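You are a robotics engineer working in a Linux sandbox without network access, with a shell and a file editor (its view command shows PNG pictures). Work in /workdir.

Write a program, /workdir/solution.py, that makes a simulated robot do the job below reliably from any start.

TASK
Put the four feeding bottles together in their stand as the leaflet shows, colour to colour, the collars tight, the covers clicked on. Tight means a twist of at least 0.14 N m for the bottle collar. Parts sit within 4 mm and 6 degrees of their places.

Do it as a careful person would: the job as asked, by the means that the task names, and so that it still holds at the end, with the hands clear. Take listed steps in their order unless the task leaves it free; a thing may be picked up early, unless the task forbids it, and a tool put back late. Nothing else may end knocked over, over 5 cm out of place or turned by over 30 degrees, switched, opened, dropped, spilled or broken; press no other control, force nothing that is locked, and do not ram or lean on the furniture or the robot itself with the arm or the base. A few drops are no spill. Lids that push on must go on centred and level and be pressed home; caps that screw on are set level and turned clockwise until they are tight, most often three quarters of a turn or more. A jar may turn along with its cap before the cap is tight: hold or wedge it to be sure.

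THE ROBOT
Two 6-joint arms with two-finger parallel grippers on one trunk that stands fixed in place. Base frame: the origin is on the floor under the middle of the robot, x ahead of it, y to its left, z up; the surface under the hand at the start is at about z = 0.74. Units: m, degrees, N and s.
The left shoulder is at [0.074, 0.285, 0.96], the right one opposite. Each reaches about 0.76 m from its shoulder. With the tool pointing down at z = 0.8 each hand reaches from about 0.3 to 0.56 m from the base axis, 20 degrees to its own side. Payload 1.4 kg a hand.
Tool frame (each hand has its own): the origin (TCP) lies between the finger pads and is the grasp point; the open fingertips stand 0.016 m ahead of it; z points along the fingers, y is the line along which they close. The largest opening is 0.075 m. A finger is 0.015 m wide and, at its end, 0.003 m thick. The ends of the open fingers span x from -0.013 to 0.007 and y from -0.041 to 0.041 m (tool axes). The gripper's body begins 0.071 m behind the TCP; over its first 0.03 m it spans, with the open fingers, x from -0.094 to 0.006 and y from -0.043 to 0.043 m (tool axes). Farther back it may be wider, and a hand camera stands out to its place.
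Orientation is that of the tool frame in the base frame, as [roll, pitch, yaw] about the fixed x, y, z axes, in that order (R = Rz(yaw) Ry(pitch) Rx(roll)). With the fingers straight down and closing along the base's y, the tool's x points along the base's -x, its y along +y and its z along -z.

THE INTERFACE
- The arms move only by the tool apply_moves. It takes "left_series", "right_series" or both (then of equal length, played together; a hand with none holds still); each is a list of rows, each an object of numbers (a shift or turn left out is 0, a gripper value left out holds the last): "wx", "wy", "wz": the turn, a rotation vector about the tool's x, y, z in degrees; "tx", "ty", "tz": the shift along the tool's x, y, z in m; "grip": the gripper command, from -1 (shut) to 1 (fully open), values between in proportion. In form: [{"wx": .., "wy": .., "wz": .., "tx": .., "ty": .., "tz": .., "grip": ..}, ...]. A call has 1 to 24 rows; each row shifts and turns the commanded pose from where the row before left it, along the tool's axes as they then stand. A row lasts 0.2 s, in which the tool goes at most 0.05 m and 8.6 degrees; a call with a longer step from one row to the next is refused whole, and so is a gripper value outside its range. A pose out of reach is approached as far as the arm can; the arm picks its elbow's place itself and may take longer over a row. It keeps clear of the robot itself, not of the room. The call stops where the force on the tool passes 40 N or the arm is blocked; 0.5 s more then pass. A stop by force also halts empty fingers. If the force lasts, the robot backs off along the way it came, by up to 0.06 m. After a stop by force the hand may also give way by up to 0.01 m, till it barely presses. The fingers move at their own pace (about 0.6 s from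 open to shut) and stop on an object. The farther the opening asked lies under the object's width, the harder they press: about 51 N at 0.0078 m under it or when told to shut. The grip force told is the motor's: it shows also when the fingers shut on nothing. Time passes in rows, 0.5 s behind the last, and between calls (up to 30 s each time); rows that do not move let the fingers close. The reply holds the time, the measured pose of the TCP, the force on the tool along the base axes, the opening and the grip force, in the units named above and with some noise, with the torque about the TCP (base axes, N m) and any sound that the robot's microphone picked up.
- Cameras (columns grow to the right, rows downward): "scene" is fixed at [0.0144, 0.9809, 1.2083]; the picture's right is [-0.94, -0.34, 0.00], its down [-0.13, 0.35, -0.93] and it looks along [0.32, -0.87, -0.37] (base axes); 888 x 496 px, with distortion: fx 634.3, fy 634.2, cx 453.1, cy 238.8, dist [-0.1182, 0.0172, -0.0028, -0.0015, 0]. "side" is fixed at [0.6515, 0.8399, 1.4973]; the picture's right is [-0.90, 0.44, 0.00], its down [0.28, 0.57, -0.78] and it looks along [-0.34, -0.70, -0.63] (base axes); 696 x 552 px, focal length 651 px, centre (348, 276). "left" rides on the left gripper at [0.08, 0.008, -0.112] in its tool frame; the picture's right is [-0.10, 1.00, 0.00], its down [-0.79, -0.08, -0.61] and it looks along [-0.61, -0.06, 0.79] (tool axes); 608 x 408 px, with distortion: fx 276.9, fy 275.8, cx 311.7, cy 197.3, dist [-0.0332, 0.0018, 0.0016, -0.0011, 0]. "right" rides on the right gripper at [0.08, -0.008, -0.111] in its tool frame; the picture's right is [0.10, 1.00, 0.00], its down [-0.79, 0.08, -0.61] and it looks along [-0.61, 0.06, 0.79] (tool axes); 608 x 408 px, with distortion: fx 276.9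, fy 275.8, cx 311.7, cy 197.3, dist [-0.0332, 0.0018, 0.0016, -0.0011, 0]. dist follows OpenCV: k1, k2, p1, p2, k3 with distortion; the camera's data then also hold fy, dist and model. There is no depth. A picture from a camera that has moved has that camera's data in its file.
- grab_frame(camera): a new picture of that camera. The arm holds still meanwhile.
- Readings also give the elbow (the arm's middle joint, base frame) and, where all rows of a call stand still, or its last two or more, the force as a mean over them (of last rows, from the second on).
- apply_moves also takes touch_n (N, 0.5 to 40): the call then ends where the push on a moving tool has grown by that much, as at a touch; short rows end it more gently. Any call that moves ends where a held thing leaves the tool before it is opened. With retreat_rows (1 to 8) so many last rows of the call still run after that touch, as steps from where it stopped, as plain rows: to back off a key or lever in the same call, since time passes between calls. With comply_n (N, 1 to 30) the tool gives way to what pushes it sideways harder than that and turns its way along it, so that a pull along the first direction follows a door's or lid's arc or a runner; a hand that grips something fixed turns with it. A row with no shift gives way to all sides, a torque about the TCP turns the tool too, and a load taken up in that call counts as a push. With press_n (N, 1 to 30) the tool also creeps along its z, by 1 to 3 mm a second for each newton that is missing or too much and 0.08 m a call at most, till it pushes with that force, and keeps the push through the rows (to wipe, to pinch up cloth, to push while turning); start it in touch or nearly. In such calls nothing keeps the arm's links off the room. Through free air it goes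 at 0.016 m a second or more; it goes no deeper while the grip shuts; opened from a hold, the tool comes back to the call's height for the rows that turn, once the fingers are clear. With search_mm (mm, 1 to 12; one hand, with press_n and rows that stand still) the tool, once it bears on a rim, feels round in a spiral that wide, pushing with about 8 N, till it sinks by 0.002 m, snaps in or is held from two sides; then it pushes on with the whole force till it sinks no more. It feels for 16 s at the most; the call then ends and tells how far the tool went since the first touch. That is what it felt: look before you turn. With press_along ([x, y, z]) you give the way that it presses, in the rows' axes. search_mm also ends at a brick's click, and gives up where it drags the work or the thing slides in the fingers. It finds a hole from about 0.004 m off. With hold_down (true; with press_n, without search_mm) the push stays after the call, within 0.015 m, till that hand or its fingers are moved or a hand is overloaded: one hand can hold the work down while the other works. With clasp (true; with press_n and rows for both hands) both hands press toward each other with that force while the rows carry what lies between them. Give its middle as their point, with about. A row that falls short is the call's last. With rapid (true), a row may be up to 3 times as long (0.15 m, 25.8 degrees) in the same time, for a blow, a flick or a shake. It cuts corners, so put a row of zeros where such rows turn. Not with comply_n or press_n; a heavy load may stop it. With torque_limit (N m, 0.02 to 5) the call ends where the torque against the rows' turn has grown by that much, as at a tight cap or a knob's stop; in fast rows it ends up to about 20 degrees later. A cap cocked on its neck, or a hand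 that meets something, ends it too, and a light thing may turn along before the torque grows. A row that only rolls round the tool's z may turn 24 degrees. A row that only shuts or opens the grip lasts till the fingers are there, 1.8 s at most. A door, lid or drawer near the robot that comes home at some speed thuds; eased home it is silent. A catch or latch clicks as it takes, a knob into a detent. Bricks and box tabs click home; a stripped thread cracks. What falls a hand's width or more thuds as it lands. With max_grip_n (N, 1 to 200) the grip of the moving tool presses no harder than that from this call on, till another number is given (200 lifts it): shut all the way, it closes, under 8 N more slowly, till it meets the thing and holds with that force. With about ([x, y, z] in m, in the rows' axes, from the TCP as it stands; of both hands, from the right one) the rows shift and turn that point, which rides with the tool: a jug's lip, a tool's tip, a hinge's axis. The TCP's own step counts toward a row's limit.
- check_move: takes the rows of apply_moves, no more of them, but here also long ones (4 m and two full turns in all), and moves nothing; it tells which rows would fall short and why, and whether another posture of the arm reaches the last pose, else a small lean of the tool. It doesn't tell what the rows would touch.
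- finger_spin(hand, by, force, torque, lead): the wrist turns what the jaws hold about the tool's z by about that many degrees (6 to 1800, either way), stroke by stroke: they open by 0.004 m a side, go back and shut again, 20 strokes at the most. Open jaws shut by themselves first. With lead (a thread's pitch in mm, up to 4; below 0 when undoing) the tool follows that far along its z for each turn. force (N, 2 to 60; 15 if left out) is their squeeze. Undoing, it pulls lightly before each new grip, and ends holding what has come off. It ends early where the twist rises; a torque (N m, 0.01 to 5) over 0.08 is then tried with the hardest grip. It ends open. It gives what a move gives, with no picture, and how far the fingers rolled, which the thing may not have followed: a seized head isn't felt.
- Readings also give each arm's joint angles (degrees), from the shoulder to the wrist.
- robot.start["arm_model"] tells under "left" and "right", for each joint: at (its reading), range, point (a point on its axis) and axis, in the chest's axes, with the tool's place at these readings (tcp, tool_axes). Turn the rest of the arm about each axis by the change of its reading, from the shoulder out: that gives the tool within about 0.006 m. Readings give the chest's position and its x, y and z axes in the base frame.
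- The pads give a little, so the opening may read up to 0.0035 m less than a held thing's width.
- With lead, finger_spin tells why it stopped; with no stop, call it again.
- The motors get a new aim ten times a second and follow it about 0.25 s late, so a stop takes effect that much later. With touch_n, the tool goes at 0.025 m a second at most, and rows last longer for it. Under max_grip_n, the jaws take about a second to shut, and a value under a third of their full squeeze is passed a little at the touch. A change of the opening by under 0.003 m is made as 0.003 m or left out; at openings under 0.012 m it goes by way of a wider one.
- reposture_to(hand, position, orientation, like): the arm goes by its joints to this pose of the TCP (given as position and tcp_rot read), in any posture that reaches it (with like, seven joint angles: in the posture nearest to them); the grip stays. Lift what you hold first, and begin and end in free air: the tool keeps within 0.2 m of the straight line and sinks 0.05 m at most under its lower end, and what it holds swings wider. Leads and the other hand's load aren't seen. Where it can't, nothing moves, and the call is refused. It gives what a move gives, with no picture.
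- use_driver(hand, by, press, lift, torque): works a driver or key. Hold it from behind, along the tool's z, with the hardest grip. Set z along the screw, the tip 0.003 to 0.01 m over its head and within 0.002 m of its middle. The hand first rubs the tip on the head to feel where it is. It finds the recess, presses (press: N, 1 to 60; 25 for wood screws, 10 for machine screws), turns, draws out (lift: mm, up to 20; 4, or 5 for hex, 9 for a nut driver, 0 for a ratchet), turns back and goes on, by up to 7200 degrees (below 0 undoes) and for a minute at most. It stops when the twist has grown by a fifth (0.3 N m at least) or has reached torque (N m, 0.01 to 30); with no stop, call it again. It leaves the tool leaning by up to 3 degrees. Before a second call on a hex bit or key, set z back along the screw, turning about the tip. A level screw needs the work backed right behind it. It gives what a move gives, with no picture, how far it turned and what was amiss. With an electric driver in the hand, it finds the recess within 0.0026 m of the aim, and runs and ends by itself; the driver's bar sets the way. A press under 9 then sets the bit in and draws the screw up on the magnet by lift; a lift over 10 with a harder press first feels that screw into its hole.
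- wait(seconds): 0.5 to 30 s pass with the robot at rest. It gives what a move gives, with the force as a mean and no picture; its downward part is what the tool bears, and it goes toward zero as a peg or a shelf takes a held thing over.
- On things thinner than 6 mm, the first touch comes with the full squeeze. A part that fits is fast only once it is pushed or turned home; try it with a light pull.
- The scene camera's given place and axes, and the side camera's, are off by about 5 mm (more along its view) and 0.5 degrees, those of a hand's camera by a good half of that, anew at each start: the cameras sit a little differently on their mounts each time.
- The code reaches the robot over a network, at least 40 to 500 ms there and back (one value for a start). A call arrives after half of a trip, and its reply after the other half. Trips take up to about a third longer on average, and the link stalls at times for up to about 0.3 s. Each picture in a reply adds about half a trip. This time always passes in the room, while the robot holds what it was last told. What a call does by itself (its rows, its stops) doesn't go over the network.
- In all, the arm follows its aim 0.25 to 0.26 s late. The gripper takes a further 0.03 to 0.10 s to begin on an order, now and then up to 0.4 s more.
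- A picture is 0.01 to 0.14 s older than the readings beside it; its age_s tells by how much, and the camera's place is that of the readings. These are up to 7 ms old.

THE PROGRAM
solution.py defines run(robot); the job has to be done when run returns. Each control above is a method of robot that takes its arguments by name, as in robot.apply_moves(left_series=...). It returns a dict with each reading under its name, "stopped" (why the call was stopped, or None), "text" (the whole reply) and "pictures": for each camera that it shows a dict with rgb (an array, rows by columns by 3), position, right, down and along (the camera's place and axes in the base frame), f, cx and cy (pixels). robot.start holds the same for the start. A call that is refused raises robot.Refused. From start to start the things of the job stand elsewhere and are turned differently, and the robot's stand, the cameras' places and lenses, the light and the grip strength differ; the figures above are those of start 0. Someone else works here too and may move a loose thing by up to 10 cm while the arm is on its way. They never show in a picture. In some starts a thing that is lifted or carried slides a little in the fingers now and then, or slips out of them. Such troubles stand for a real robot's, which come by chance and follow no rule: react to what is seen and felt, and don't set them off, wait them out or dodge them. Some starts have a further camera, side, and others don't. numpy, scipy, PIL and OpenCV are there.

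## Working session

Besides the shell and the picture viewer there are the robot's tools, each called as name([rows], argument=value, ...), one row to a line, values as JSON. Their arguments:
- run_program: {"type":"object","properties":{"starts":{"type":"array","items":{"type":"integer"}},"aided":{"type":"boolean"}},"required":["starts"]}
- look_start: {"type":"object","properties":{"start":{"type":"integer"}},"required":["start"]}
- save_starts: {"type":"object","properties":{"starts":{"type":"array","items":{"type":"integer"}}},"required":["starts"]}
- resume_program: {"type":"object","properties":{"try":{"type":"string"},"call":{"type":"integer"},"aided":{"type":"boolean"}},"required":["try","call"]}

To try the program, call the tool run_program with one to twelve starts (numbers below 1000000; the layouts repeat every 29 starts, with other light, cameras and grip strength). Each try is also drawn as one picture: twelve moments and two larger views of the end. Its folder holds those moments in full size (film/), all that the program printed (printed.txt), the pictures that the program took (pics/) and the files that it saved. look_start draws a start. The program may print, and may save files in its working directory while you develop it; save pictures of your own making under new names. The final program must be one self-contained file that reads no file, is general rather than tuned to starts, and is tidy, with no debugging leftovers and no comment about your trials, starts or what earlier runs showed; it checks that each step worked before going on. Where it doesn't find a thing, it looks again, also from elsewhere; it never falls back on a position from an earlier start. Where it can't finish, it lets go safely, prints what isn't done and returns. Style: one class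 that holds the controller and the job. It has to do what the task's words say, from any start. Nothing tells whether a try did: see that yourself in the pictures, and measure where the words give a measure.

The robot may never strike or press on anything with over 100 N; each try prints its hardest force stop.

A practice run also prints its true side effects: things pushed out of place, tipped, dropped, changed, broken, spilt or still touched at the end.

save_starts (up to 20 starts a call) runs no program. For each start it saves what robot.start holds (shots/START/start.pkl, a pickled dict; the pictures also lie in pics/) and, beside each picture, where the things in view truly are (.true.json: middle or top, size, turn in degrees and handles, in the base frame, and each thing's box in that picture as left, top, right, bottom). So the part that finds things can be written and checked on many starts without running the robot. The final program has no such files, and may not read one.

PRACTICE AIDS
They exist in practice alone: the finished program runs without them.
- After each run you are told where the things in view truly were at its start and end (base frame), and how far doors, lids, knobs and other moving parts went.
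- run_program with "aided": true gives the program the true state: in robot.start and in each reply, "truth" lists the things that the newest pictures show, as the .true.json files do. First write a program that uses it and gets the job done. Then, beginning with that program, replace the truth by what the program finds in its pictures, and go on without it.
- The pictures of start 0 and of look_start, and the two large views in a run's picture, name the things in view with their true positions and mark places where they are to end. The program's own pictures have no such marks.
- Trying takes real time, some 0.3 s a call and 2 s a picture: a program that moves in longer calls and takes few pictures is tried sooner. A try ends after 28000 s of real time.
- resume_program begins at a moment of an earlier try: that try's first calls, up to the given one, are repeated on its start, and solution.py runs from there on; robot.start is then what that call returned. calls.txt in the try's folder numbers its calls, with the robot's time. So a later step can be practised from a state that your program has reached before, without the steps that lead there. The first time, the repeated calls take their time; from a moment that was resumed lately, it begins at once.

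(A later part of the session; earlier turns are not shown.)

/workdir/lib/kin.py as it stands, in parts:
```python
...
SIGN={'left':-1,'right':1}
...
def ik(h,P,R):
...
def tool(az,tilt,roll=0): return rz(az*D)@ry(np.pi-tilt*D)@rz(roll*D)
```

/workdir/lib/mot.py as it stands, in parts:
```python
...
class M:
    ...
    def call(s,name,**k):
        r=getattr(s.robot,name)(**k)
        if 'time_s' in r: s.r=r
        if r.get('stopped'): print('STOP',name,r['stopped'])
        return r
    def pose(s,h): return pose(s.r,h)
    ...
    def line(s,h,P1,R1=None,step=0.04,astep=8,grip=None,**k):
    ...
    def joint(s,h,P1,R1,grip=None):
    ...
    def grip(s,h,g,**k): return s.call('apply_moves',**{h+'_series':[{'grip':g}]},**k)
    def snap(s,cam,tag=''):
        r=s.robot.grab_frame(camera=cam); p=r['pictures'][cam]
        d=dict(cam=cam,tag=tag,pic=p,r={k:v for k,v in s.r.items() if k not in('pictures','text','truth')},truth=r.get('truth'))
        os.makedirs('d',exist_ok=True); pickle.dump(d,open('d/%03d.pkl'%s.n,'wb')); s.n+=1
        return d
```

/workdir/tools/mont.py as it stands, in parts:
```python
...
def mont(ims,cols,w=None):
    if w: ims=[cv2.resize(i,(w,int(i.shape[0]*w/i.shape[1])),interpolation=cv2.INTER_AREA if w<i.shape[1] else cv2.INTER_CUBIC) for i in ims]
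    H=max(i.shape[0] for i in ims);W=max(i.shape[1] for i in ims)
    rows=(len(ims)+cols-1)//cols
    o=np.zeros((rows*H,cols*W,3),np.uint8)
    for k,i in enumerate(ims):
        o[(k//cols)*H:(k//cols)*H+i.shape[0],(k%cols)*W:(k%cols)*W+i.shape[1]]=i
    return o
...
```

View /workdir/v/a.png

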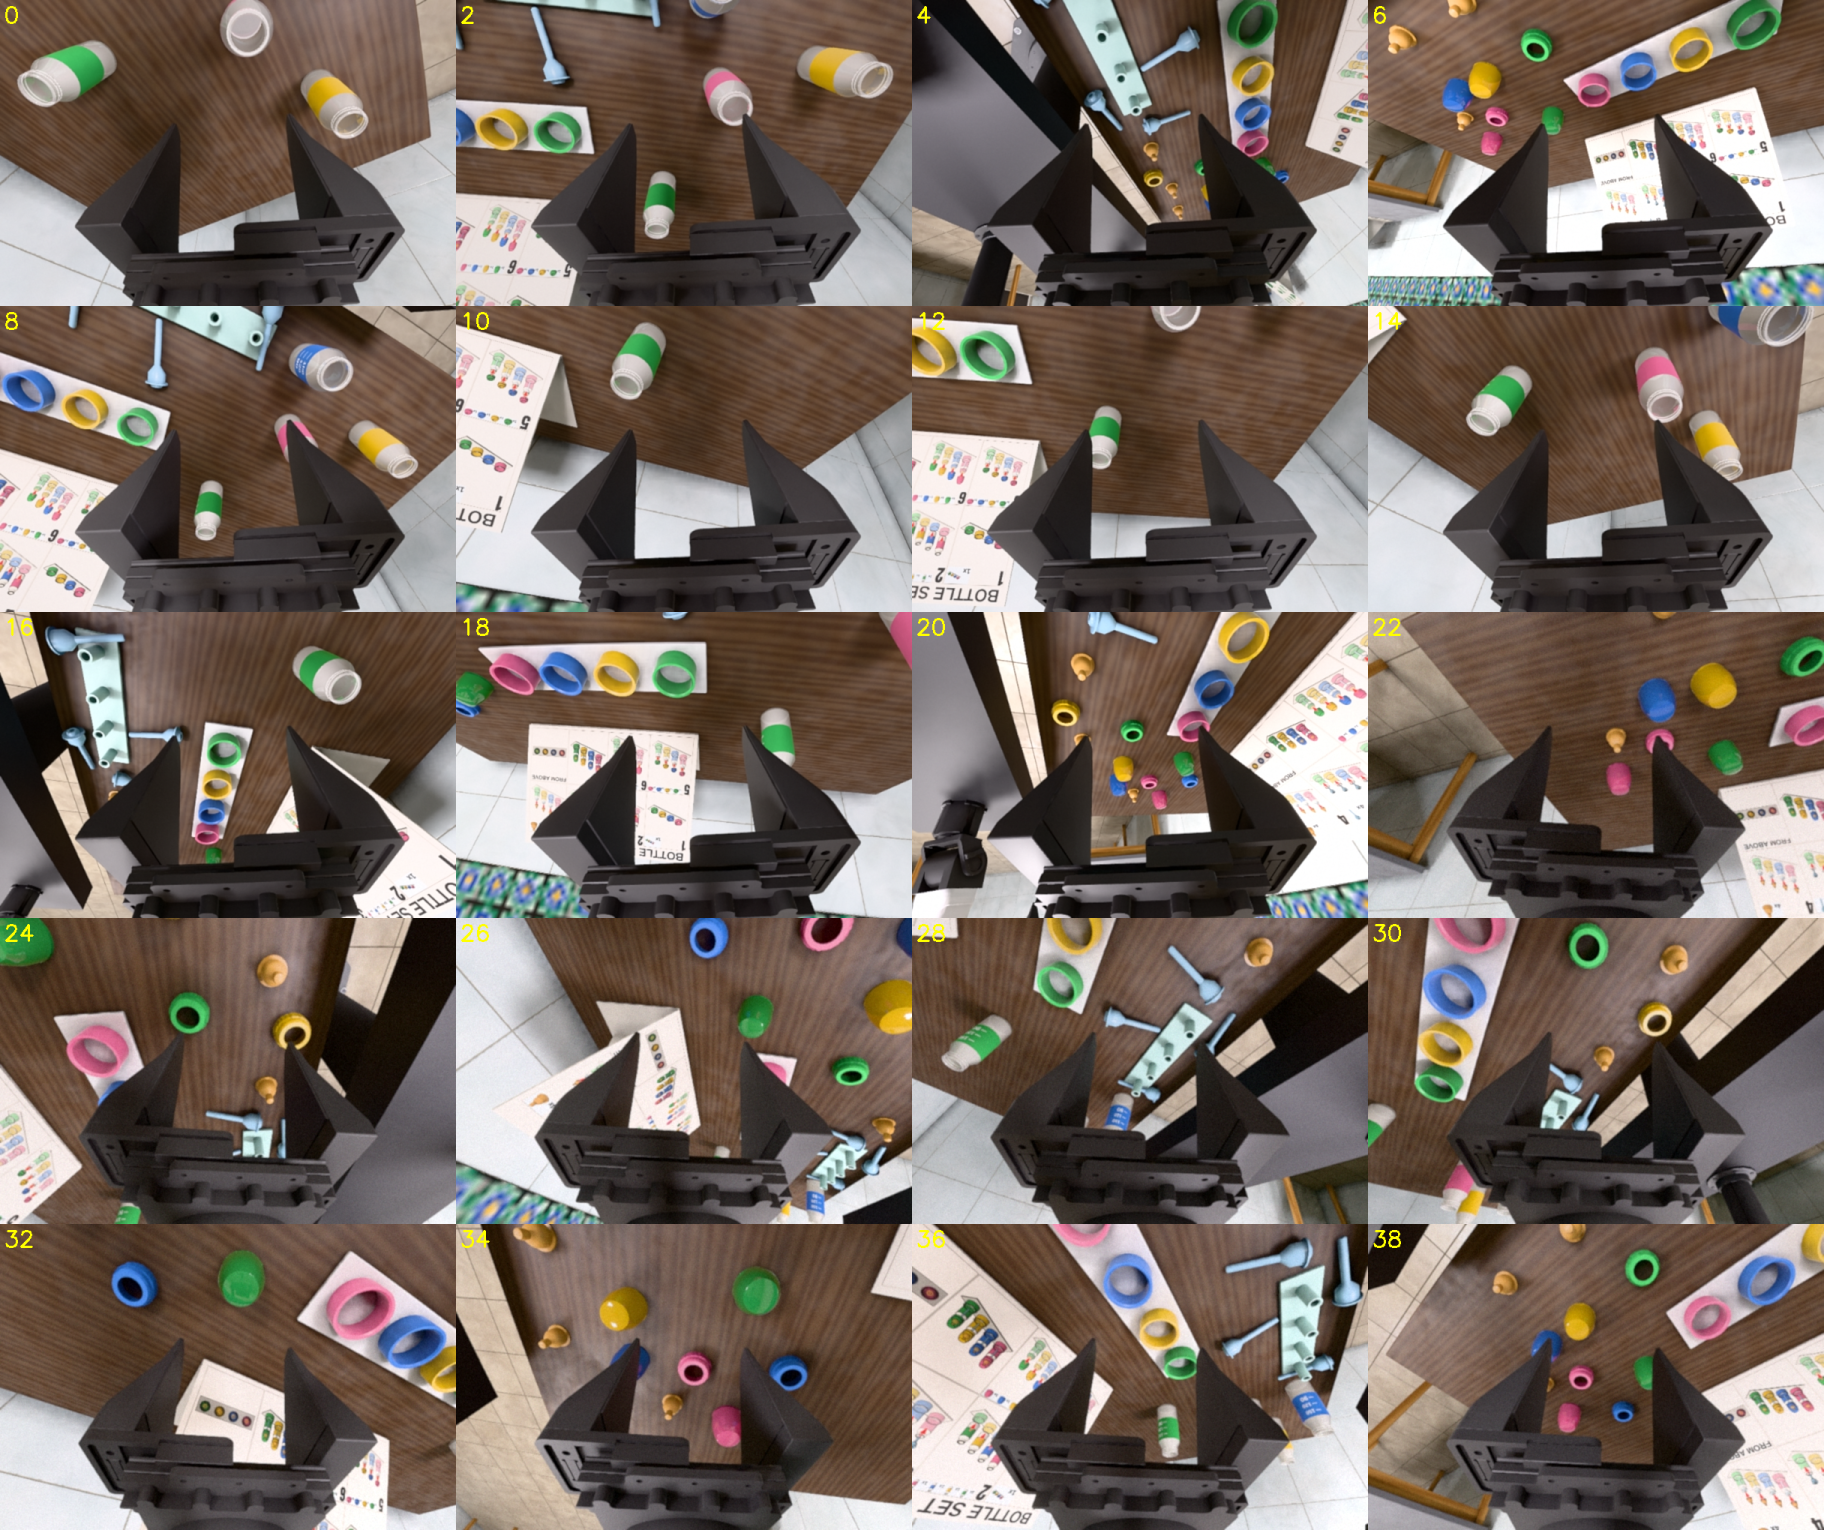

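```bash
cd /workdir; cat > solution.py <<'E'
import sys;sys.path.insert(0,'/workdir/lib')
from mot import *
def view(m,h,T,az,tilt,dist,tag,off=22):
    # camera looks at T, 'off' degrees from the tool's z
    R=tool(az,tilt); d=R@np.array([-np.sin(off*D),0,np.cos(off*D)])
    P=np.array(T)-dist*d-R@np.array([0.08,0,-0.111])
    if ik(h,P,R) is None: print('no',tag,az,tilt,P); return
    p,r=m.pose(h)
    if p[2]<0.92: m.line(h,[p[0],p[1],0.93])
    m.joint(h,[P[0],P[1],max(P[2],0.93)],R); m.line(h,P,R); m.call('wait',seconds=0.5); m.snap(h,tag)
def run(robot):
    m=M(robot)
    for h in ('left','right'):
        s=SIGN[h]; m.joint(h,[0.2,-0.55*s,1.02],tool(-60*s,10))
    h='right'
    view(m,h,[0.461,-0.371,0.75],0,15,0.165,'collar',25)
    view(m,h,[0.592,-0.362,0.75],-5,45,0.19,'collar',20)
    view(m,h,[0.522,-0.462,0.765],-40,45,0.19,'cover',15)
    view(m,h,[0.429,-0.444,0.76],-60,35,0.18,'teat',20)
    view(m,h,[0.261,-0.043,0.76],60,25,0.17,'teat',20)
    view(m,h,[0.315,0.022,0.751],60,10,0.16,'vent',25)
    view(m,h,[0.49,-0.12,0.76],20,30,0.2,'ring',20)
    for y in(-0.15,-0.05):
        view(m,h,[0.78,y,0.86],20,50,0.22,'leaf',12)
    m.joint(h,[0.2,-0.55,1.02],tool(-60,10))
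    h='left'
    view(m,h,[0.35,0.144,0.751],-20,5,0.16,'vent',25)
    view(m,h,[0.578,0.316,0.82],0,60,0.18,'bottle',10)
    view(m,h,[0.578,0.316,0.85],0,45,0.17,'bottle',15)
    view(m,h,[0.377,0.393,0.86],10,5,0.17,'bottle',25)
    for y in(0.2,0.1):
        view(m,h,[0.78,y,0.88],-15,55,0.22,'leaf',12)
    for g in(1,0.3,-0.3,-1):
        m.grip(h,g);m.snap(h,'grip')
    m.snap('scene');m.snap('side')
E

```

```text
(no output)
```

run_program(starts=[0])

```text
start 0: the program ran to its end; ended at 85 s after 71 calls; force stops 0; side effects: none; picture: runs/005_start0/film.png
truly, at the start (base frame, m): bottle stand middle [0.485, 0.007, 0.758], turned 92.0 degrees; feeding bottle middle [0.377, 0.393, 0.802], turned 113.0 degrees; vent tube middle [0.35, 0.144, 0.751], turned 105.0 degrees; latex teat middle [0.261, -0.043, 0.76], turned -26.0 degrees; feeding bottle middle [0.267, 0.358, 0.802], turned 8.0 degrees; vent tube middle [0.261, 0.285, 0.755], turned -76.0 degrees; latex teat middle [0.266, -0.214, 0.76], turned -95.0 degrees; feeding bottle middle [0.33, 0.531, 0.802], turned 142.0 degrees; vent tube middle [0.315, 0.022, 0.751], turned -99.0 degrees; latex teat middle [0.255, -0.343, 0.76], turned -34.0 degrees; feeding bottle middle [0.578, 0.316, 0.802], turned 16.0 degrees; vent tube middle [0.218, 0.085, 0.751], turned -172.0 degrees; latex teat middle [0.429, -0.444, 0.76], turned -121.0 degrees; bottle collar middle [0.461, -0.371, 0.75], turned 150.0 degrees; teat cover middle [0.522, -0.462, 0.765], turned -146.0 degrees; bottle collar middle [0.592, -0.362, 0.75], turned -1.0 degrees
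truly, at the end (base frame, m): bottle stand middle [0.485, 0.007, 0.758], turned 92.0 degrees; feeding bottle middle [0.377, 0.393, 0.802], turned 113.0 degrees; vent tube middle [0.35, 0.144, 0.751], turned 105.0 degrees; latex teat middle [0.261, -0.043, 0.76], turned -26.0 degrees; feeding bottle middle [0.267, 0.358, 0.802], turned 8.0 degrees; vent tube middle [0.261, 0.285, 0.755], turned -76.0 degrees; latex teat middle [0.266, -0.214, 0.76], turned -95.0 degrees; feeding bottle middle [0.33, 0.531, 0.802], turned 142.0 degrees; vent tube middle [0.315, 0.022, 0.751], turned -99.0 degrees; feeding bottle middle [0.578, 0.316, 0.802], turned 16.0 degrees; vent tube middle [0.218, 0.085, 0.751], turned -172.0 degrees; latex teat middle [0.429, -0.444, 0.76], turned -121.0 degrees; bottle collar middle [0.461, -0.371, 0.75], turned 150.0 degrees; teat cover middle [0.522, -0.462, 0.765], turned -146.0 degrees; bottle collar middle [0.592, -0.362, 0.75], turned -1.0 degrees; teat cover middle [0.368, -0.369, 0.765], turned -81.0 degrees
no leaf 20 50 [ 0.72569091 -0.16976689  0.95321787]
no leaf 20 50 [ 0.72569091 -0.06976689  0.95321787]
no leaf -15 55 [0.71653957 0.11700417 0.96782603]
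```

```bash
cd /workdir; cat > tools/dm.py <<'E'
import pickle,cv2,sys,glob
sys.path.insert(0,'/workdir/tools');from mont import mont
# dm.py run out cols x0 y0 x1 y1 scale idx...
run,out,cols=sys.argv[1:4];x0,y0,x1,y1=map(int,sys.argv[4:8]);s=float(sys.argv[8])
ims=[]
for i in sys.argv[9:]:
    d=pickle.load(open(run+'/d/%03d.pkl'%int(i),'rb'));im=d['pic']['rgb'][...,::-1]
    im=cv2.resize(im[y0:y1,x0:x1] if d['cam'] in('left','right') else cv2.resize(im,(x1-x0,y1-y0),interpolation=cv2.INTER_AREA),None,fx=s,fy=s,interpolation=cv2.INTER_CUBIC);cv2.putText(im,i+' '+d['tag'],(5,20),0,0.6,(0,255,255),2);ims.append(im)
cv2.imwrite(out,mont(ims,int(cols)))
E
ls runs/005_start0/d | wc -l; python3 tools/dm.py runs/005_start0 v/a.png 3 200 30 420 230 2.8 0 1 2 3 4 5 6 9 10
```

```text
18
```

View /workdir/v/a.png

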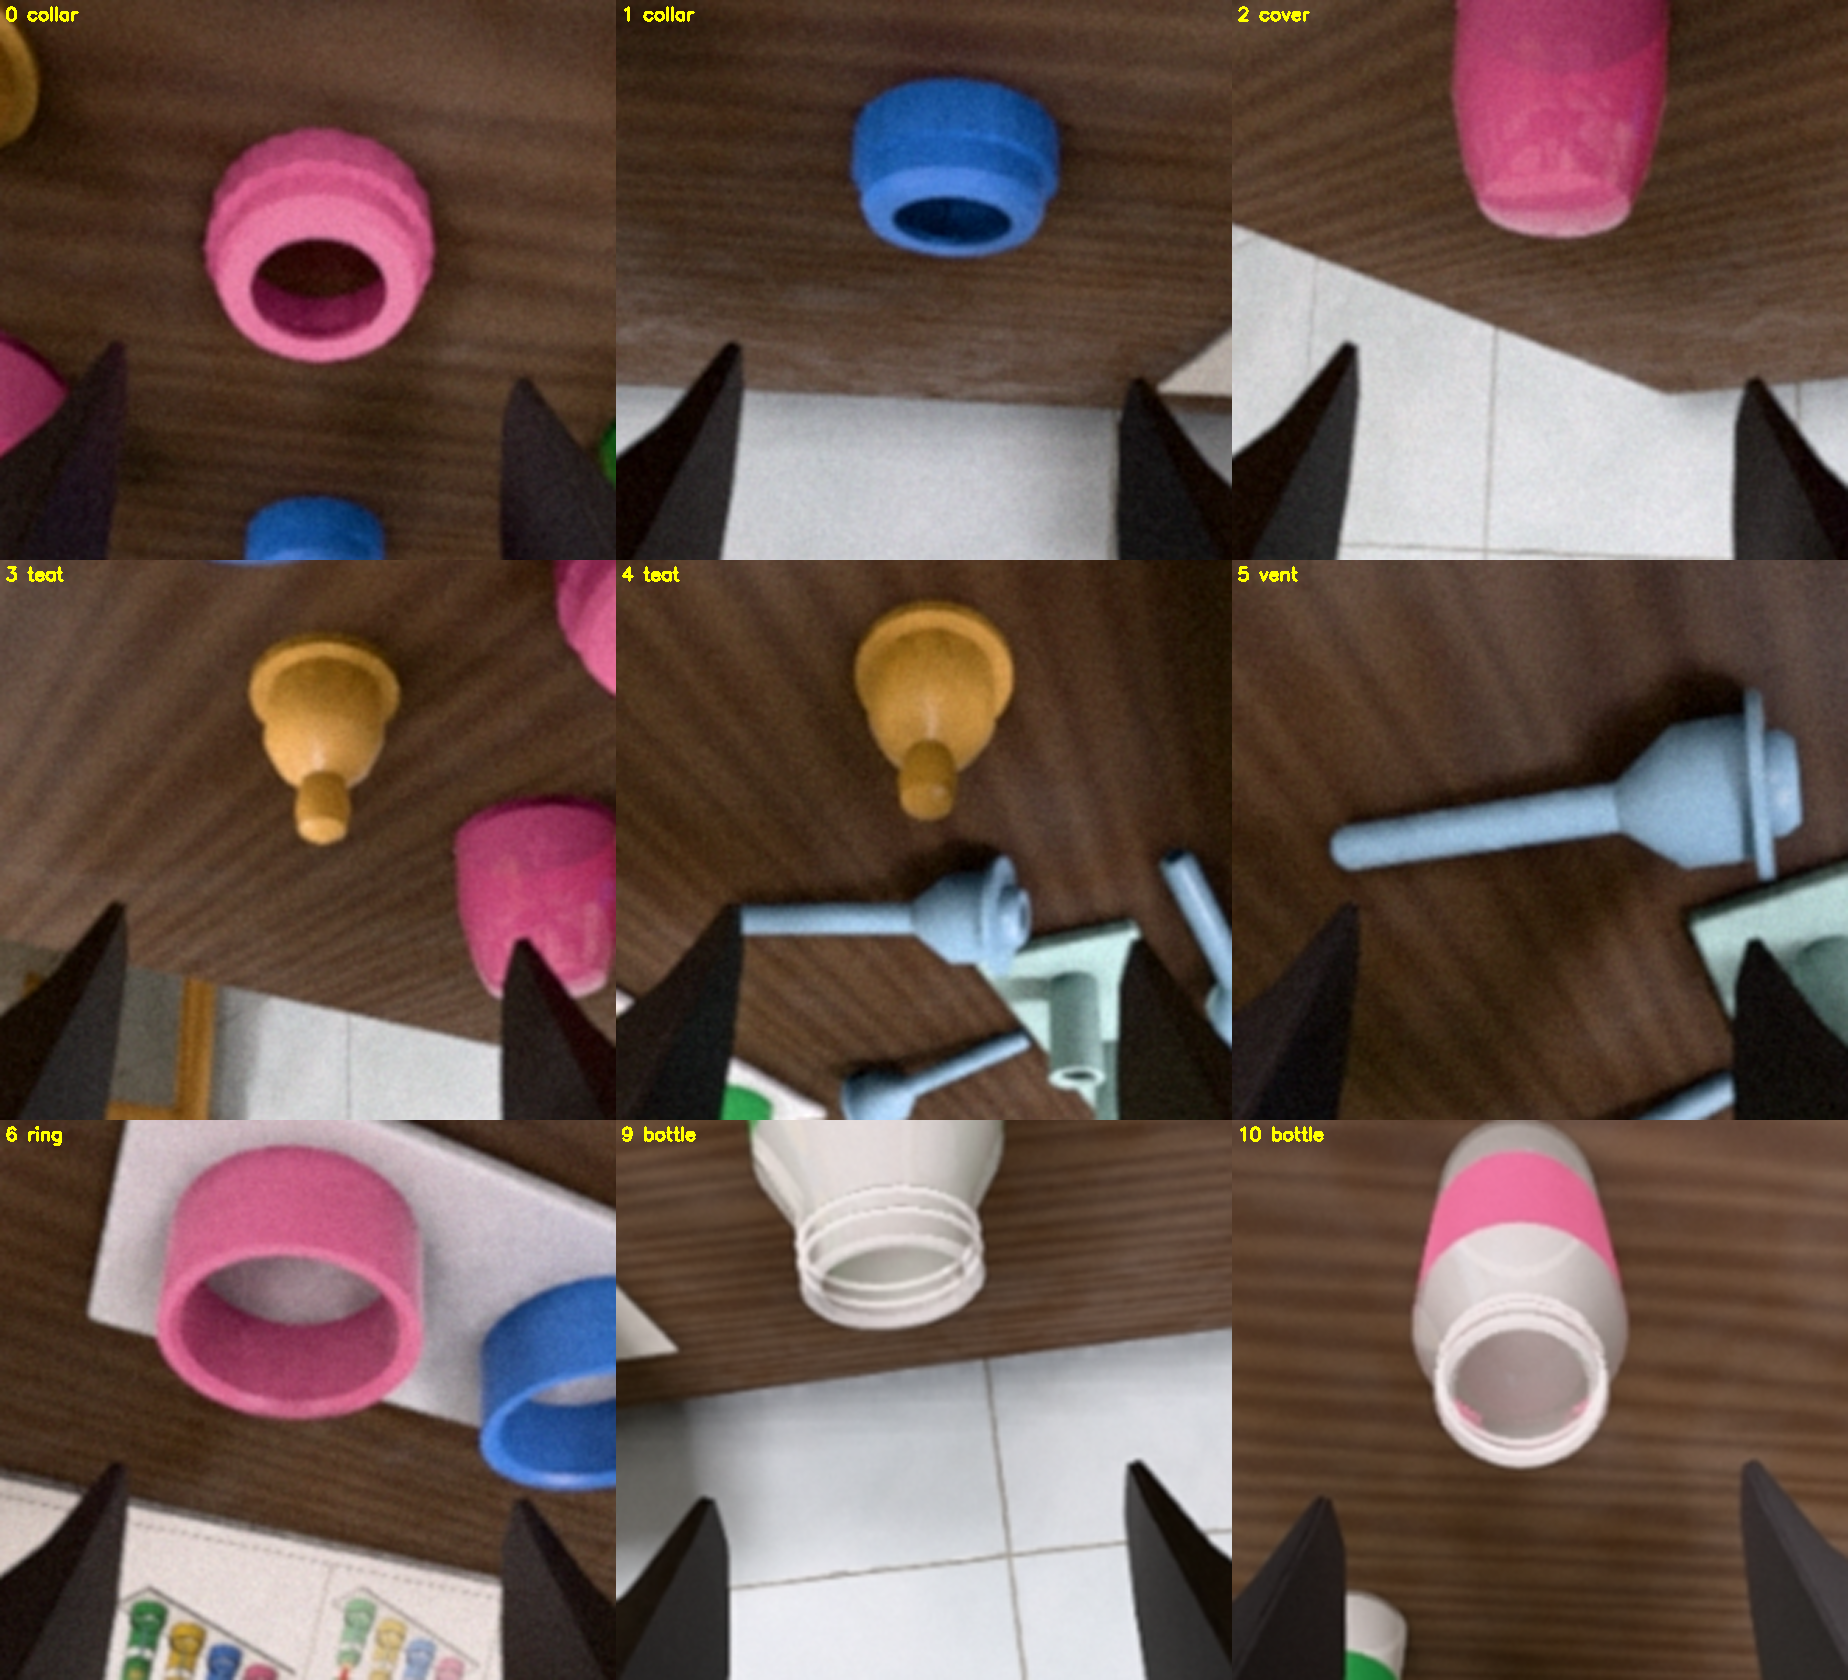

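```bash
cd /workdir; cat > lib/vis.py <<'E'
import numpy as np, cv2
from scipy.spatial.transform import Rotation as Rot
UP=np.array([0,0,1.])
PROF={
 'vent':[(0,0),(5,0),(5,62),(13.5,75),(14,89),(17,89),(17,92),(10.5,92),(9.5,98),(0,98)],
 'teat':[(0,0),(17,0),(17,2.5),(12.8,2.5),(12.8,12),(11,18),(8,23),(4.5,27),(5,37),(3.8,40),(0,40)],
 'collar':[(0,0),(24,0),(24,12),(20.7,13),(20.3,21),(0,21)],
 'cover':[(0,0),(24.5,0),(24,15),(21.5,35),(17.5,49),(15,51),(0,51)],
 'ring':[(0,4),(32,4),(32,36),(0,36)],
 'bottle':[(0,0),(23,0),(25,3),(25,95),(18,110),(19,112),(19,121),(17.5,124),(0,124)],
}
PROF={k:np.array(v)/1000. for k,v in PROF.items()}
MARKS={'collar':[(.0135,.021,'hole')],'ring':[(.027,.036,'hole')],'bottle':[(.025,.035,'label'),(.025,.085,'label')]}
def unit(v): return v/np.linalg.norm(v,axis=-1,keepdims=True)
def frame(a):
    x=unit(np.cross([0,1,0] if abs(a[1])<0.9 else [1,0,0],a)); return np.stack([x,np.cross(a,x),a],1)
class Cam:
    def __init__(s,pic):
        s.C=np.array(pic['position'],float); s.R=Rot.from_matrix(np.stack([pic['right'],pic['down'],pic['along']],1)).as_matrix()
        s.f=np.array([pic['f'],pic.get('fy',pic['f'])]); s.c=np.array([pic['cx'],pic['cy']])-0.5; s.k=np.array(pic.get('dist',[0]*5),float)
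        s.rgb=np.asarray(pic['rgb']); s.h,s.w=s.rgb.shape[:2]
    def px(s,X):
        q=(X-s.C)@s.R; z=np.maximum(q[...,2],1e-3); x=np.clip(q[...,0]/z,-2,2); y=np.clip(q[...,1]/z,-2,2); r=np.minimum(x*x+y*y,2.5)
        k1,k2,p1,p2,k3=s.k; g=1+r*(k1+r*(k2+r*k3))
        return np.stack([x*g+2*p1*x*y+p2*(r+2*x*x),y*g+p1*(r+2*y*y)+2*p2*x*y],-1)*s.f+s.c
    def ray(s,u):
        K=np.array([[s.f[0],0,s.c[0]],[0,s.f[1],s.c[1]],[0,0,1]])
        n=cv2.undistortPoints(np.asarray(u,float).reshape(-1,1,2),K,s.k).reshape(-1,2)
        return unit(np.c_[n,np.ones(len(n))])@s.R.T
    def jac(s,X):
        u=s.px(X); return np.stack([(s.px(X+1e-5*e)-u)/1e-5 for e in np.eye(3)],-1)
def hit(prof,p,a,C,d):
    """distance along the rays d from C to the turned shape"""
    o=C-p; oh=o@a; dh=(d@a)[:,None]; dh=np.where(np.abs(dh)<1e-9,1e-9,dh); orad=o-oh*a; drad=d-dh*a
    A=(drad*drad).sum(1)[:,None]; B=(drad@orad)[:,None]; Cc=orad@orad
    r0,h0=prof[:-1].T; r1,h1=prof[1:].T; h1=np.where(np.abs(h1-h0)<1e-6,h0+1e-6,h1); k=(r1-r0)/(h1-h0)
    ta=(h0-oh)/dh; tb=(h1-oh)/dh
    # parametrise by w in 0..1 along each segment
    dt=tb-ta; qa=A*dt*dt-(r1-r0)**2; qb=A*ta*dt+B*dt-r0*(r1-r0); qc=A*ta*ta+2*B*ta+Cc-r0*r0
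    disc=qb*qb-qa*qc; sq=np.sqrt(np.maximum(disc,0)); qa=np.where(np.abs(qa)<1e-18,1e-18,qa)
    best=np.full(len(d),np.inf)
    for sg in(-1,1):
        w=(-qb+sg*sq)/qa; t=ta+w*dt
        best=np.minimum(best,np.where((disc>=0)&(w>=0)&(w<=1)&(t>0),t,np.inf).min(1))
    return best
def outline(cam,kind,p,a,step=3.0,prof=None,marks=None):
    """points X on the outline, outward picture normals, type, (segment, weight, radial)"""
    prof=PROF[kind] if prof is None else prof; marks=MARKS.get(kind,[]) if marks is None else marks
    F=frame(a); c=(cam.C-p)@F; ds=step*np.linalg.norm(c-[0,0,prof[-1,1]/2])/cam.f[0]
    L=[]
    def circle(r,h,i,ty):
        n=max(8,int(2*np.pi*r/ds)); th=(np.arange(n)+0.37*i)*2*np.pi/n
        L.append(np.c_[th,np.full((n,7),[r,h,0,0,i,0,ty])])
    for i in range(1,len(prof)-1):
        circle(*prof[i],i,0)
    rho,phi=np.hypot(c[0],c[1]),np.arctan2(c[1],c[0])
    for i in range(1,len(prof)-2):
        dr,dh=prof[i+1]-prof[i]
        if dh<1e-4: continue
        v=(prof[i,0]*dh-(prof[i,1]-c[2])*dr)/(dh*rho+1e-12)
        if abs(v)<1:
            n=max(1,int(np.hypot(dr,dh)/ds)); w=(np.arange(n)+.5)/n
            for sg in(-1,1): L.append(np.c_[np.full(n,phi+sg*np.arccos(v)),prof[i,0]+w*dr,prof[i,1]+w*dh,np.full((n,3),[dr,dh,i]),w,np.zeros(n)])
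    for j,(r,h,ty) in enumerate(marks): circle(r,h,len(prof)+j,1 if ty=='hole' else 2+(h>0.06))
    th,r,h,dr,dh,seg,w,ty=np.concatenate(L).T
    rad=np.c_[np.cos(th),np.sin(th),0*th]@F.T; X=p+r[:,None]*rad+h[:,None]*a
    T=np.where((dh>0)[:,None],dr[:,None]*rad+dh[:,None]*a,np.cross(a,rad))
    d=unit(X-cam.C); dist=np.linalg.norm(X-cam.C,axis=1); N=unit(np.cross(T,d)); eps=0.15/cam.f[0]
    t1=hit(prof,p,a,cam.C,unit(d+eps*N)); t2=hit(prof,p,a,cam.C,unit(d-eps*N))
    ok=np.where(ty==0,np.isinf(t1)!=np.isinf(t2),np.abs(np.maximum(t1,t2)-dist)<0.002)
    out=np.where((ty==1)[:,None],-rad,np.where((ty==2)[:,None],-a,a))
    N*=np.where(ty==0,np.where(np.isinf(t1),1,-1),np.sign((N*out).sum(1)))[:,None]
    u=cam.px(X); ok&=(u>3).all(1)&(u<[cam.w-4,cam.h-4]).all(1)&(d@cam.R[:,2]>0.3)
    X,N,T,u=X[ok],N[ok],T[ok],u[ok]; J=cam.jac(X); t=np.einsum('nij,nj->ni',J,T); n=unit(np.c_[t[:,1],-t[:,0]]+1e-12)
    n*=np.sign(np.einsum('ni,nij,nj->n',n,J,N))[:,None]
    return dict(X=X,u=u,n=n,g=np.einsum('ni,nij->nj',n,J),ty=ty[ok].astype(int),seg=seg[ok].astype(int),w=w[ok],rad=rad[ok],d=d[ok],dist=dist[ok])
def sample(img,u):
    return cv2.remap(img,u[...,0].astype(np.float32),u[...,1].astype(np.float32),cv2.INTER_LINEAR,borderMode=cv2.BORDER_REPLICATE)
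E
python3 - <<'E'
import sys;sys.path.insert(0,'lib')
from vis import *;import pickle,json,glob
import time
KN={'feeding bottle':'bottle','vent tube':'vent','latex teat':'teat','bottle collar':'collar','teat cover':'cover'}
st=pickle.load(open('shots/0/start.pkl','rb'))
T=json.load(open('shots/0/pics/000_side.true.json'))['things']
ims=[]
for c in('side','left','right'):
    cam=Cam(st['pictures'][c]);im=cv2.resize(cam.rgb[...,::-1],None,fx=2,fy=2,interpolation=cv2.INTER_CUBIC)
    t0=time.time()
    for t in T:
        if t['name'] not in KN:
            y=t['yaw']*np.pi/180
            L=[('ring',np.array(t['centre'])+np.array([np.cos(y),np.sin(y),0])*k*0.088-UP*0.018,UP) for k in(-1.5,-.5,.5,1.5)]
        else:
            k=KN[t['name']];y=t['yaw']*np.pi/180
            if k=='vent': continue
            L=[(k,np.array(t['centre'])-UP*PROF[k][-1,1]/2,UP)]
        for k,p,a in L:
            o=outline(cam,k,p,a)
            for u in o['u']: cv2.circle(im,tuple(np.round(u*2+.5).astype(int)),1,(0,0,255),-1)
    print(time.time()-t0)
    ims.append(im)
cv2.imwrite('v/a.png',np.vstack([ims[0][300:1100,:1216],ims[1][:600]]))
E
```

```text
0.0218048095703125
0.01987934112548828
0.016580820083618164
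```

View /workdir/v/a.png

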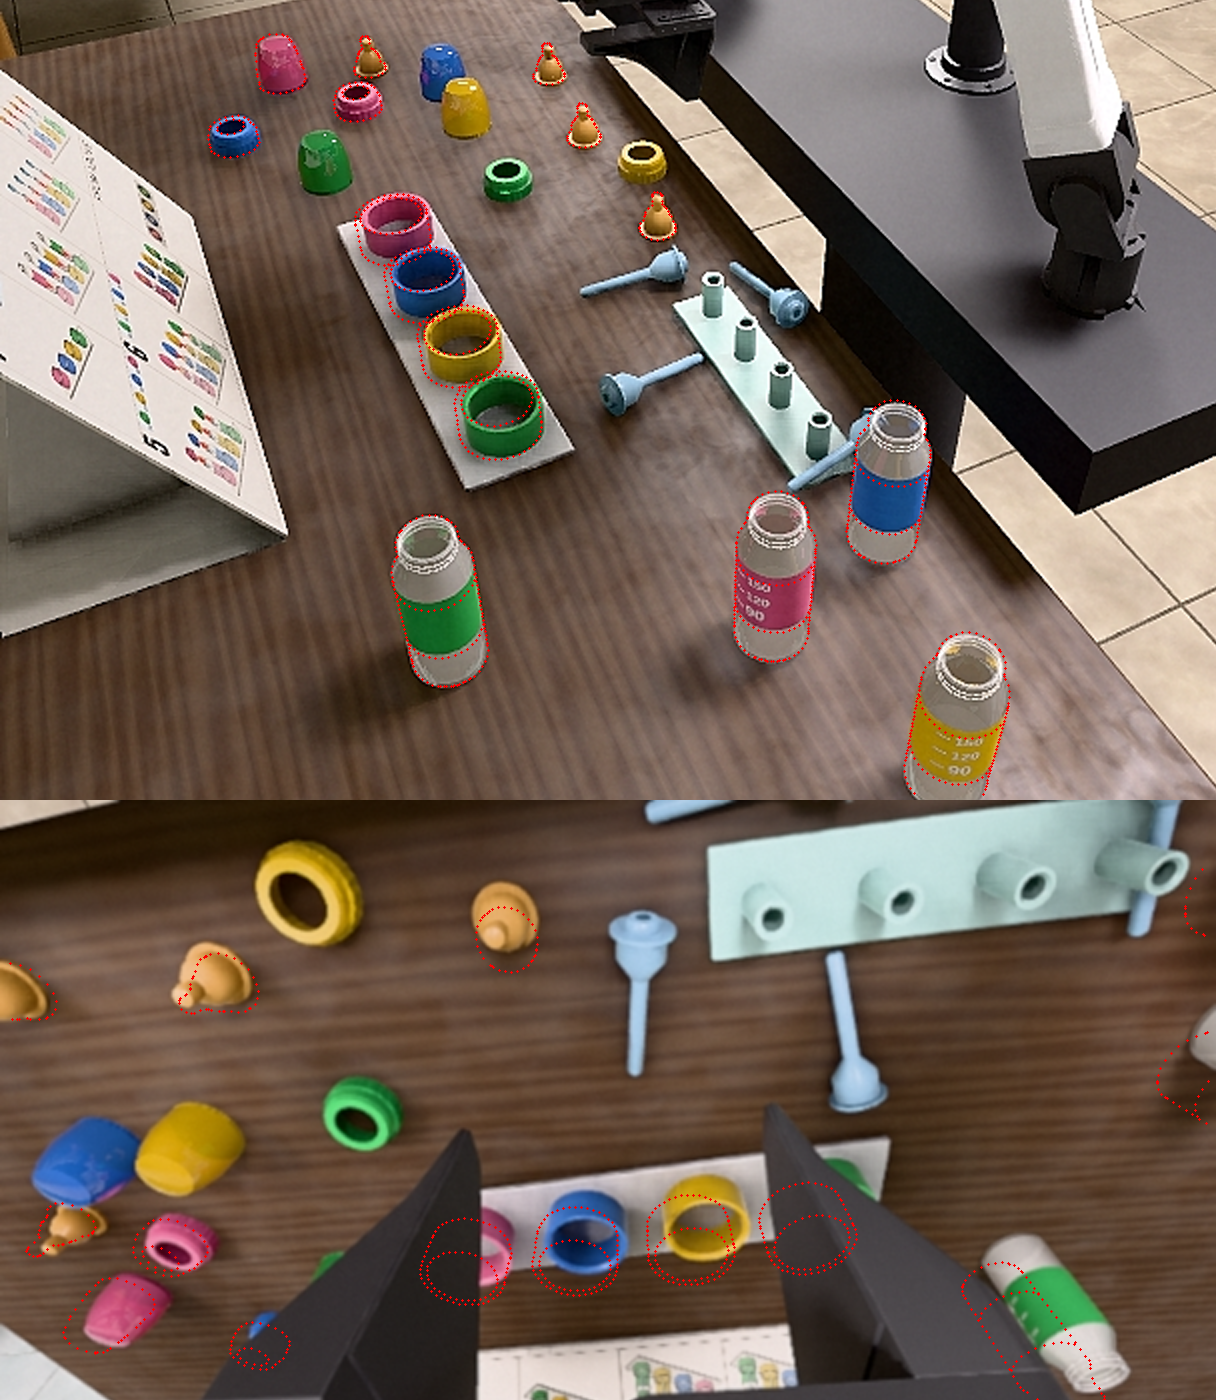

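```bash
cd /workdir; cat > tools/truth.py <<'E'
import sys;sys.path.insert(0,'/workdir/lib')
from vis import *;import pickle,json,glob
KN={'feeding bottle':'bottle','vent tube':'vent','latex teat':'teat','bottle collar':'collar','teat cover':'cover'}
def things(s):
    T={}
    for f in sorted(glob.glob(f'/workdir/shots/{s%29}/pics/*.true.json')):
        for t in json.load(open(f))['things']: T[(t['name'],tuple(t['centre']))]=t
    return list(T.values())
def parts(T):
    L=[]
    for t in T:
        y=t['yaw']*np.pi/180;c=np.array(t['centre'])
        if t['name'] not in KN:
            e=np.array([np.cos(y),np.sin(y),0])
            for k,col in zip((-1.5,-.5,.5,1.5),('pink','blue','yellow','green')): L.append(dict(kind='ring',p=c+e*k*0.09-UP*0.018-np.cross(e,UP)*0.004,a=UP,col=col))
        elif KN[t['name']]!='vent':
            k=KN[t['name']];L.append(dict(kind=k,p=c-UP*PROF[k][-1,1]/2,a=UP,col=None))
        else: L.append(dict(kind='vent',c=c,t=t,p=None))
    return L
E
python3 - <<'E'
import sys;sys.path.insert(0,'tools')
from truth import *
rows=[]
for s in range(29):
    st=pickle.load(open(f'shots/{s}/start.pkl','rb'));L=parts(things(s))
    for c in('side','scene'):
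        cam=Cam(st['pictures'][c]);img=cv2.blur(cam.rgb,(2,2)).astype(np.float32)
        g=np.mgrid[0.25:0.7:0.02,-0.55:0.55:0.02].reshape(2,-1).T;u=cam.px(np.c_[g,np.full(len(g),.74)]);u=u[(u>0).all(1)&(u<[cam.w,cam.h]).all(1)]
        tb=sample(img,u[None])[0];hsv=cv2.cvtColor(tb[None]/255,cv2.COLOR_RGB2HSV)[0];ok=((hsv[:,0]<45)|(hsv[:,0]>330))&(hsv[:,1]>.15);tm=np.median(tb[ok],0)
        rows.append(('table',s,c,tm,tm))
        for o in L:
            if o['kind']=='vent':
                X=o['c']
            else: X=o['p']+UP*{'ring':.02,'teat':.012,'collar':.01,'cover':.025,'bottle':.06}[o['kind']]+unit((cam.C-o['p'])*[1,1,0])*{'teat':.01,'ring':.032}.get(o['kind'],.022)
            u=cam.px(X)
            if (u>0).all() and (u<[cam.w,cam.h]).all(): rows.append((o['kind'],s,c,sample(img,u[None,None])[0,0],tm))
im=np.zeros((900,1800,3),np.uint8)+128
for k,s,c,v,tm in rows:
    h=cv2.cvtColor(np.float32(v[None,None]/255),cv2.COLOR_RGB2HSV)[0,0]
    col=tuple(int(x) for x in v[::-1])
    p=(int(((h[0]+60)%360)*5),int(440-h[1]*430));q=(p[0],int(890-np.log2(v.max()/tm.max()+1e-3)*150-100))
    for z in(p,q):
        cv2.circle(im,z,3,col,-1)
        if k=='table':cv2.circle(im,z,4,(0,0,0),1)
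for h in range(0,360,20):cv2.putText(im,str(h),(((h+60)%360)*5,450),0,.4,(0,0,0))
cv2.imwrite('v/a.png',im)
print(np.array([r[3] for r in rows if r[0]=='table']).round()[::4].tolist())
E
```

```text
[[112.0, 89.0, 77.0], [85.0, 70.0, 67.0], [73.0, 53.0, 39.0], [79.0, 65.0, 58.0], [66.0, 49.0, 43.0], [83.0, 67.0, 58.0], [77.0, 63.0, 57.0], [81.0, 58.0, 40.0], [80.0, 59.0, 51.0], [81.0, 59.0, 44.0], [98.0, 76.0, 61.0], [102.0, 85.0, 78.0], [94.0, 74.0, 68.0], [66.0, 44.0, 28.0], [56.0, 41.0, 32.0]]
```

View /workdir/v/a.png

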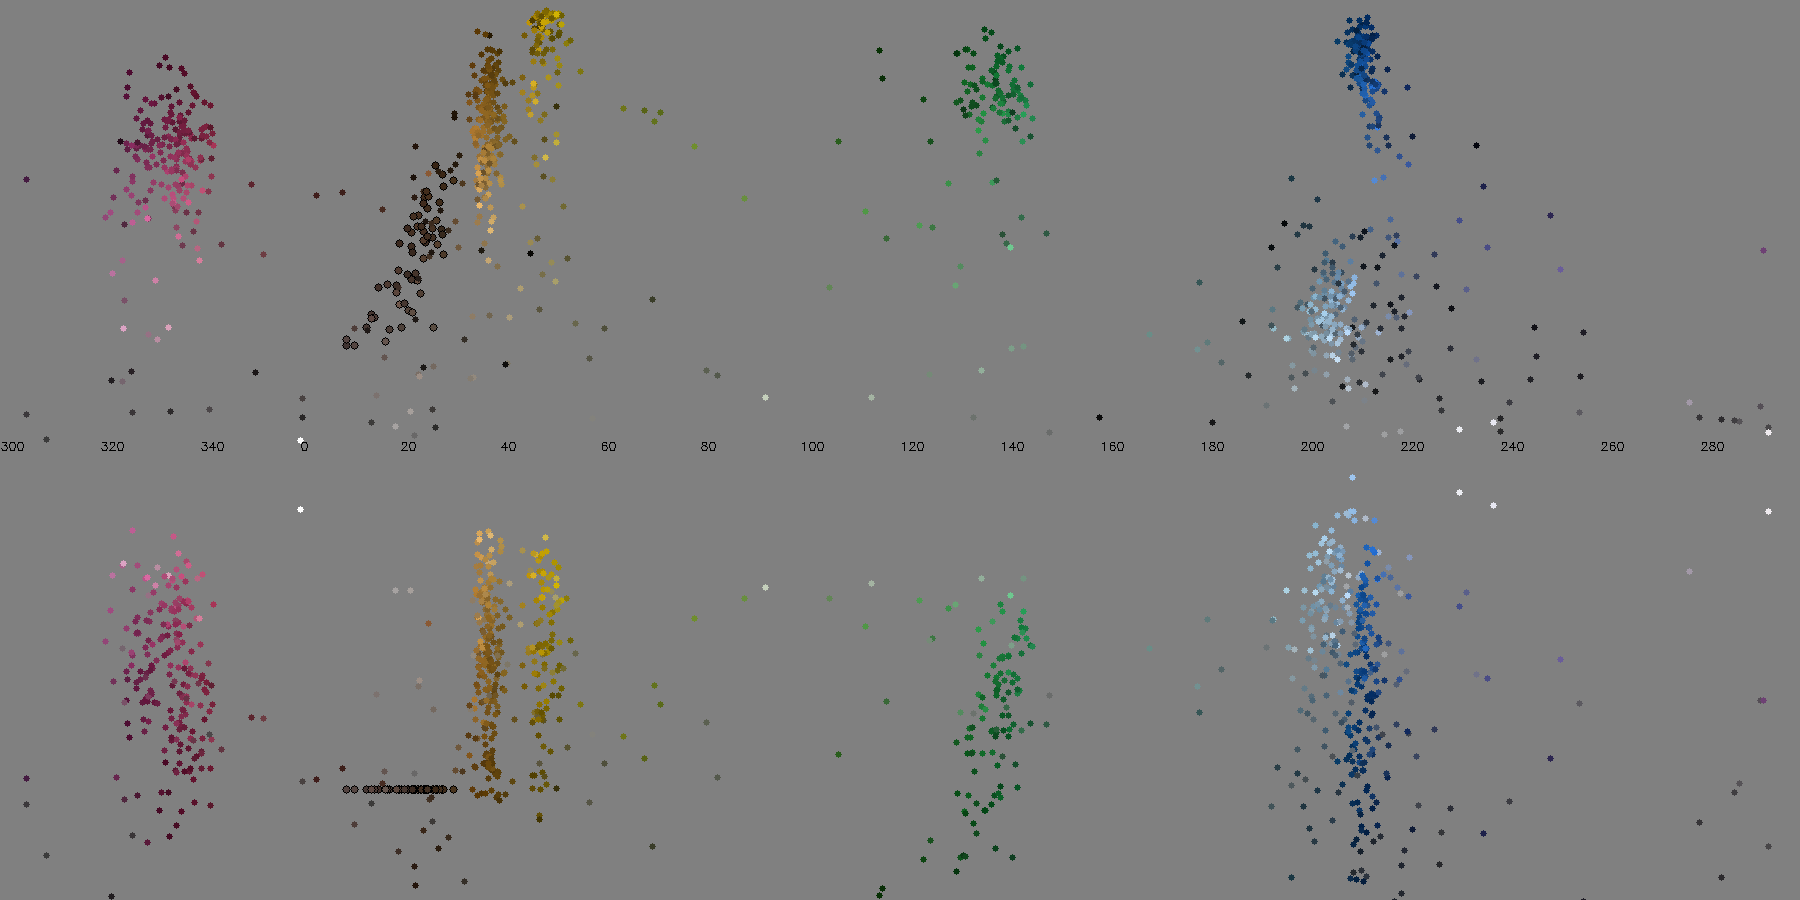

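```bash
cd /workdir; python3 - <<'E'
import pickle,cv2,sys,numpy as np
sys.path.insert(0,'tools');from mont import mont
ims=[]
for i in (12,15):
    d=pickle.load(open('runs/005_start0/d/%03d.pkl'%i,'rb'));im=d['pic']['rgb'][140:408,80:560,::-1];print(d['r']['left_finger_gap'])
    im=(255*(im/255.)**0.55).astype(np.uint8);im=cv2.resize(im,None,fx=2,fy=2,interpolation=cv2.INTER_CUBIC)
    for x in range(100,560,50): cv2.putText(im,str(x),((x-80)*2,12),0,.4,(0,0,255));cv2.line(im,((x-80)*2,0),((x-80)*2,20),(0,0,255))
    for y in range(150,408,50): cv2.putText(im,str(y),(0,(y-140)*2),0,.4,(0,0,255));cv2.line(im,(0,(y-140)*2),(20,(y-140)*2),(0,0,255))
    ims.append(im)
for s,c,box in((1,'scene',(560,0,800,260)),(4,'scene',(330,0,570,200)),(25,'side',(0,170,220,420)),(14,'side',(230,90,500,400))):
    im=cv2.imread(f'shots/{s}/pics/000_{c}.png')[box[1]:box[3],box[0]:box[2]];im=(255*(im/255.)**0.5).astype(np.uint8)
    k=min(480/im.shape[1],536/im.shape[0]);ims.append(cv2.resize(im,None,fx=k,fy=k,interpolation=cv2.INTER_CUBIC))
a=mont(ims[:2],2);b=mont(ims[2:],4);b=cv2.resize(b,(a.shape[1],b.shape[0]))
cv2.imwrite('v/a.png',np.vstack([a,b]))
E
```

```text
0.0749
0.0
```

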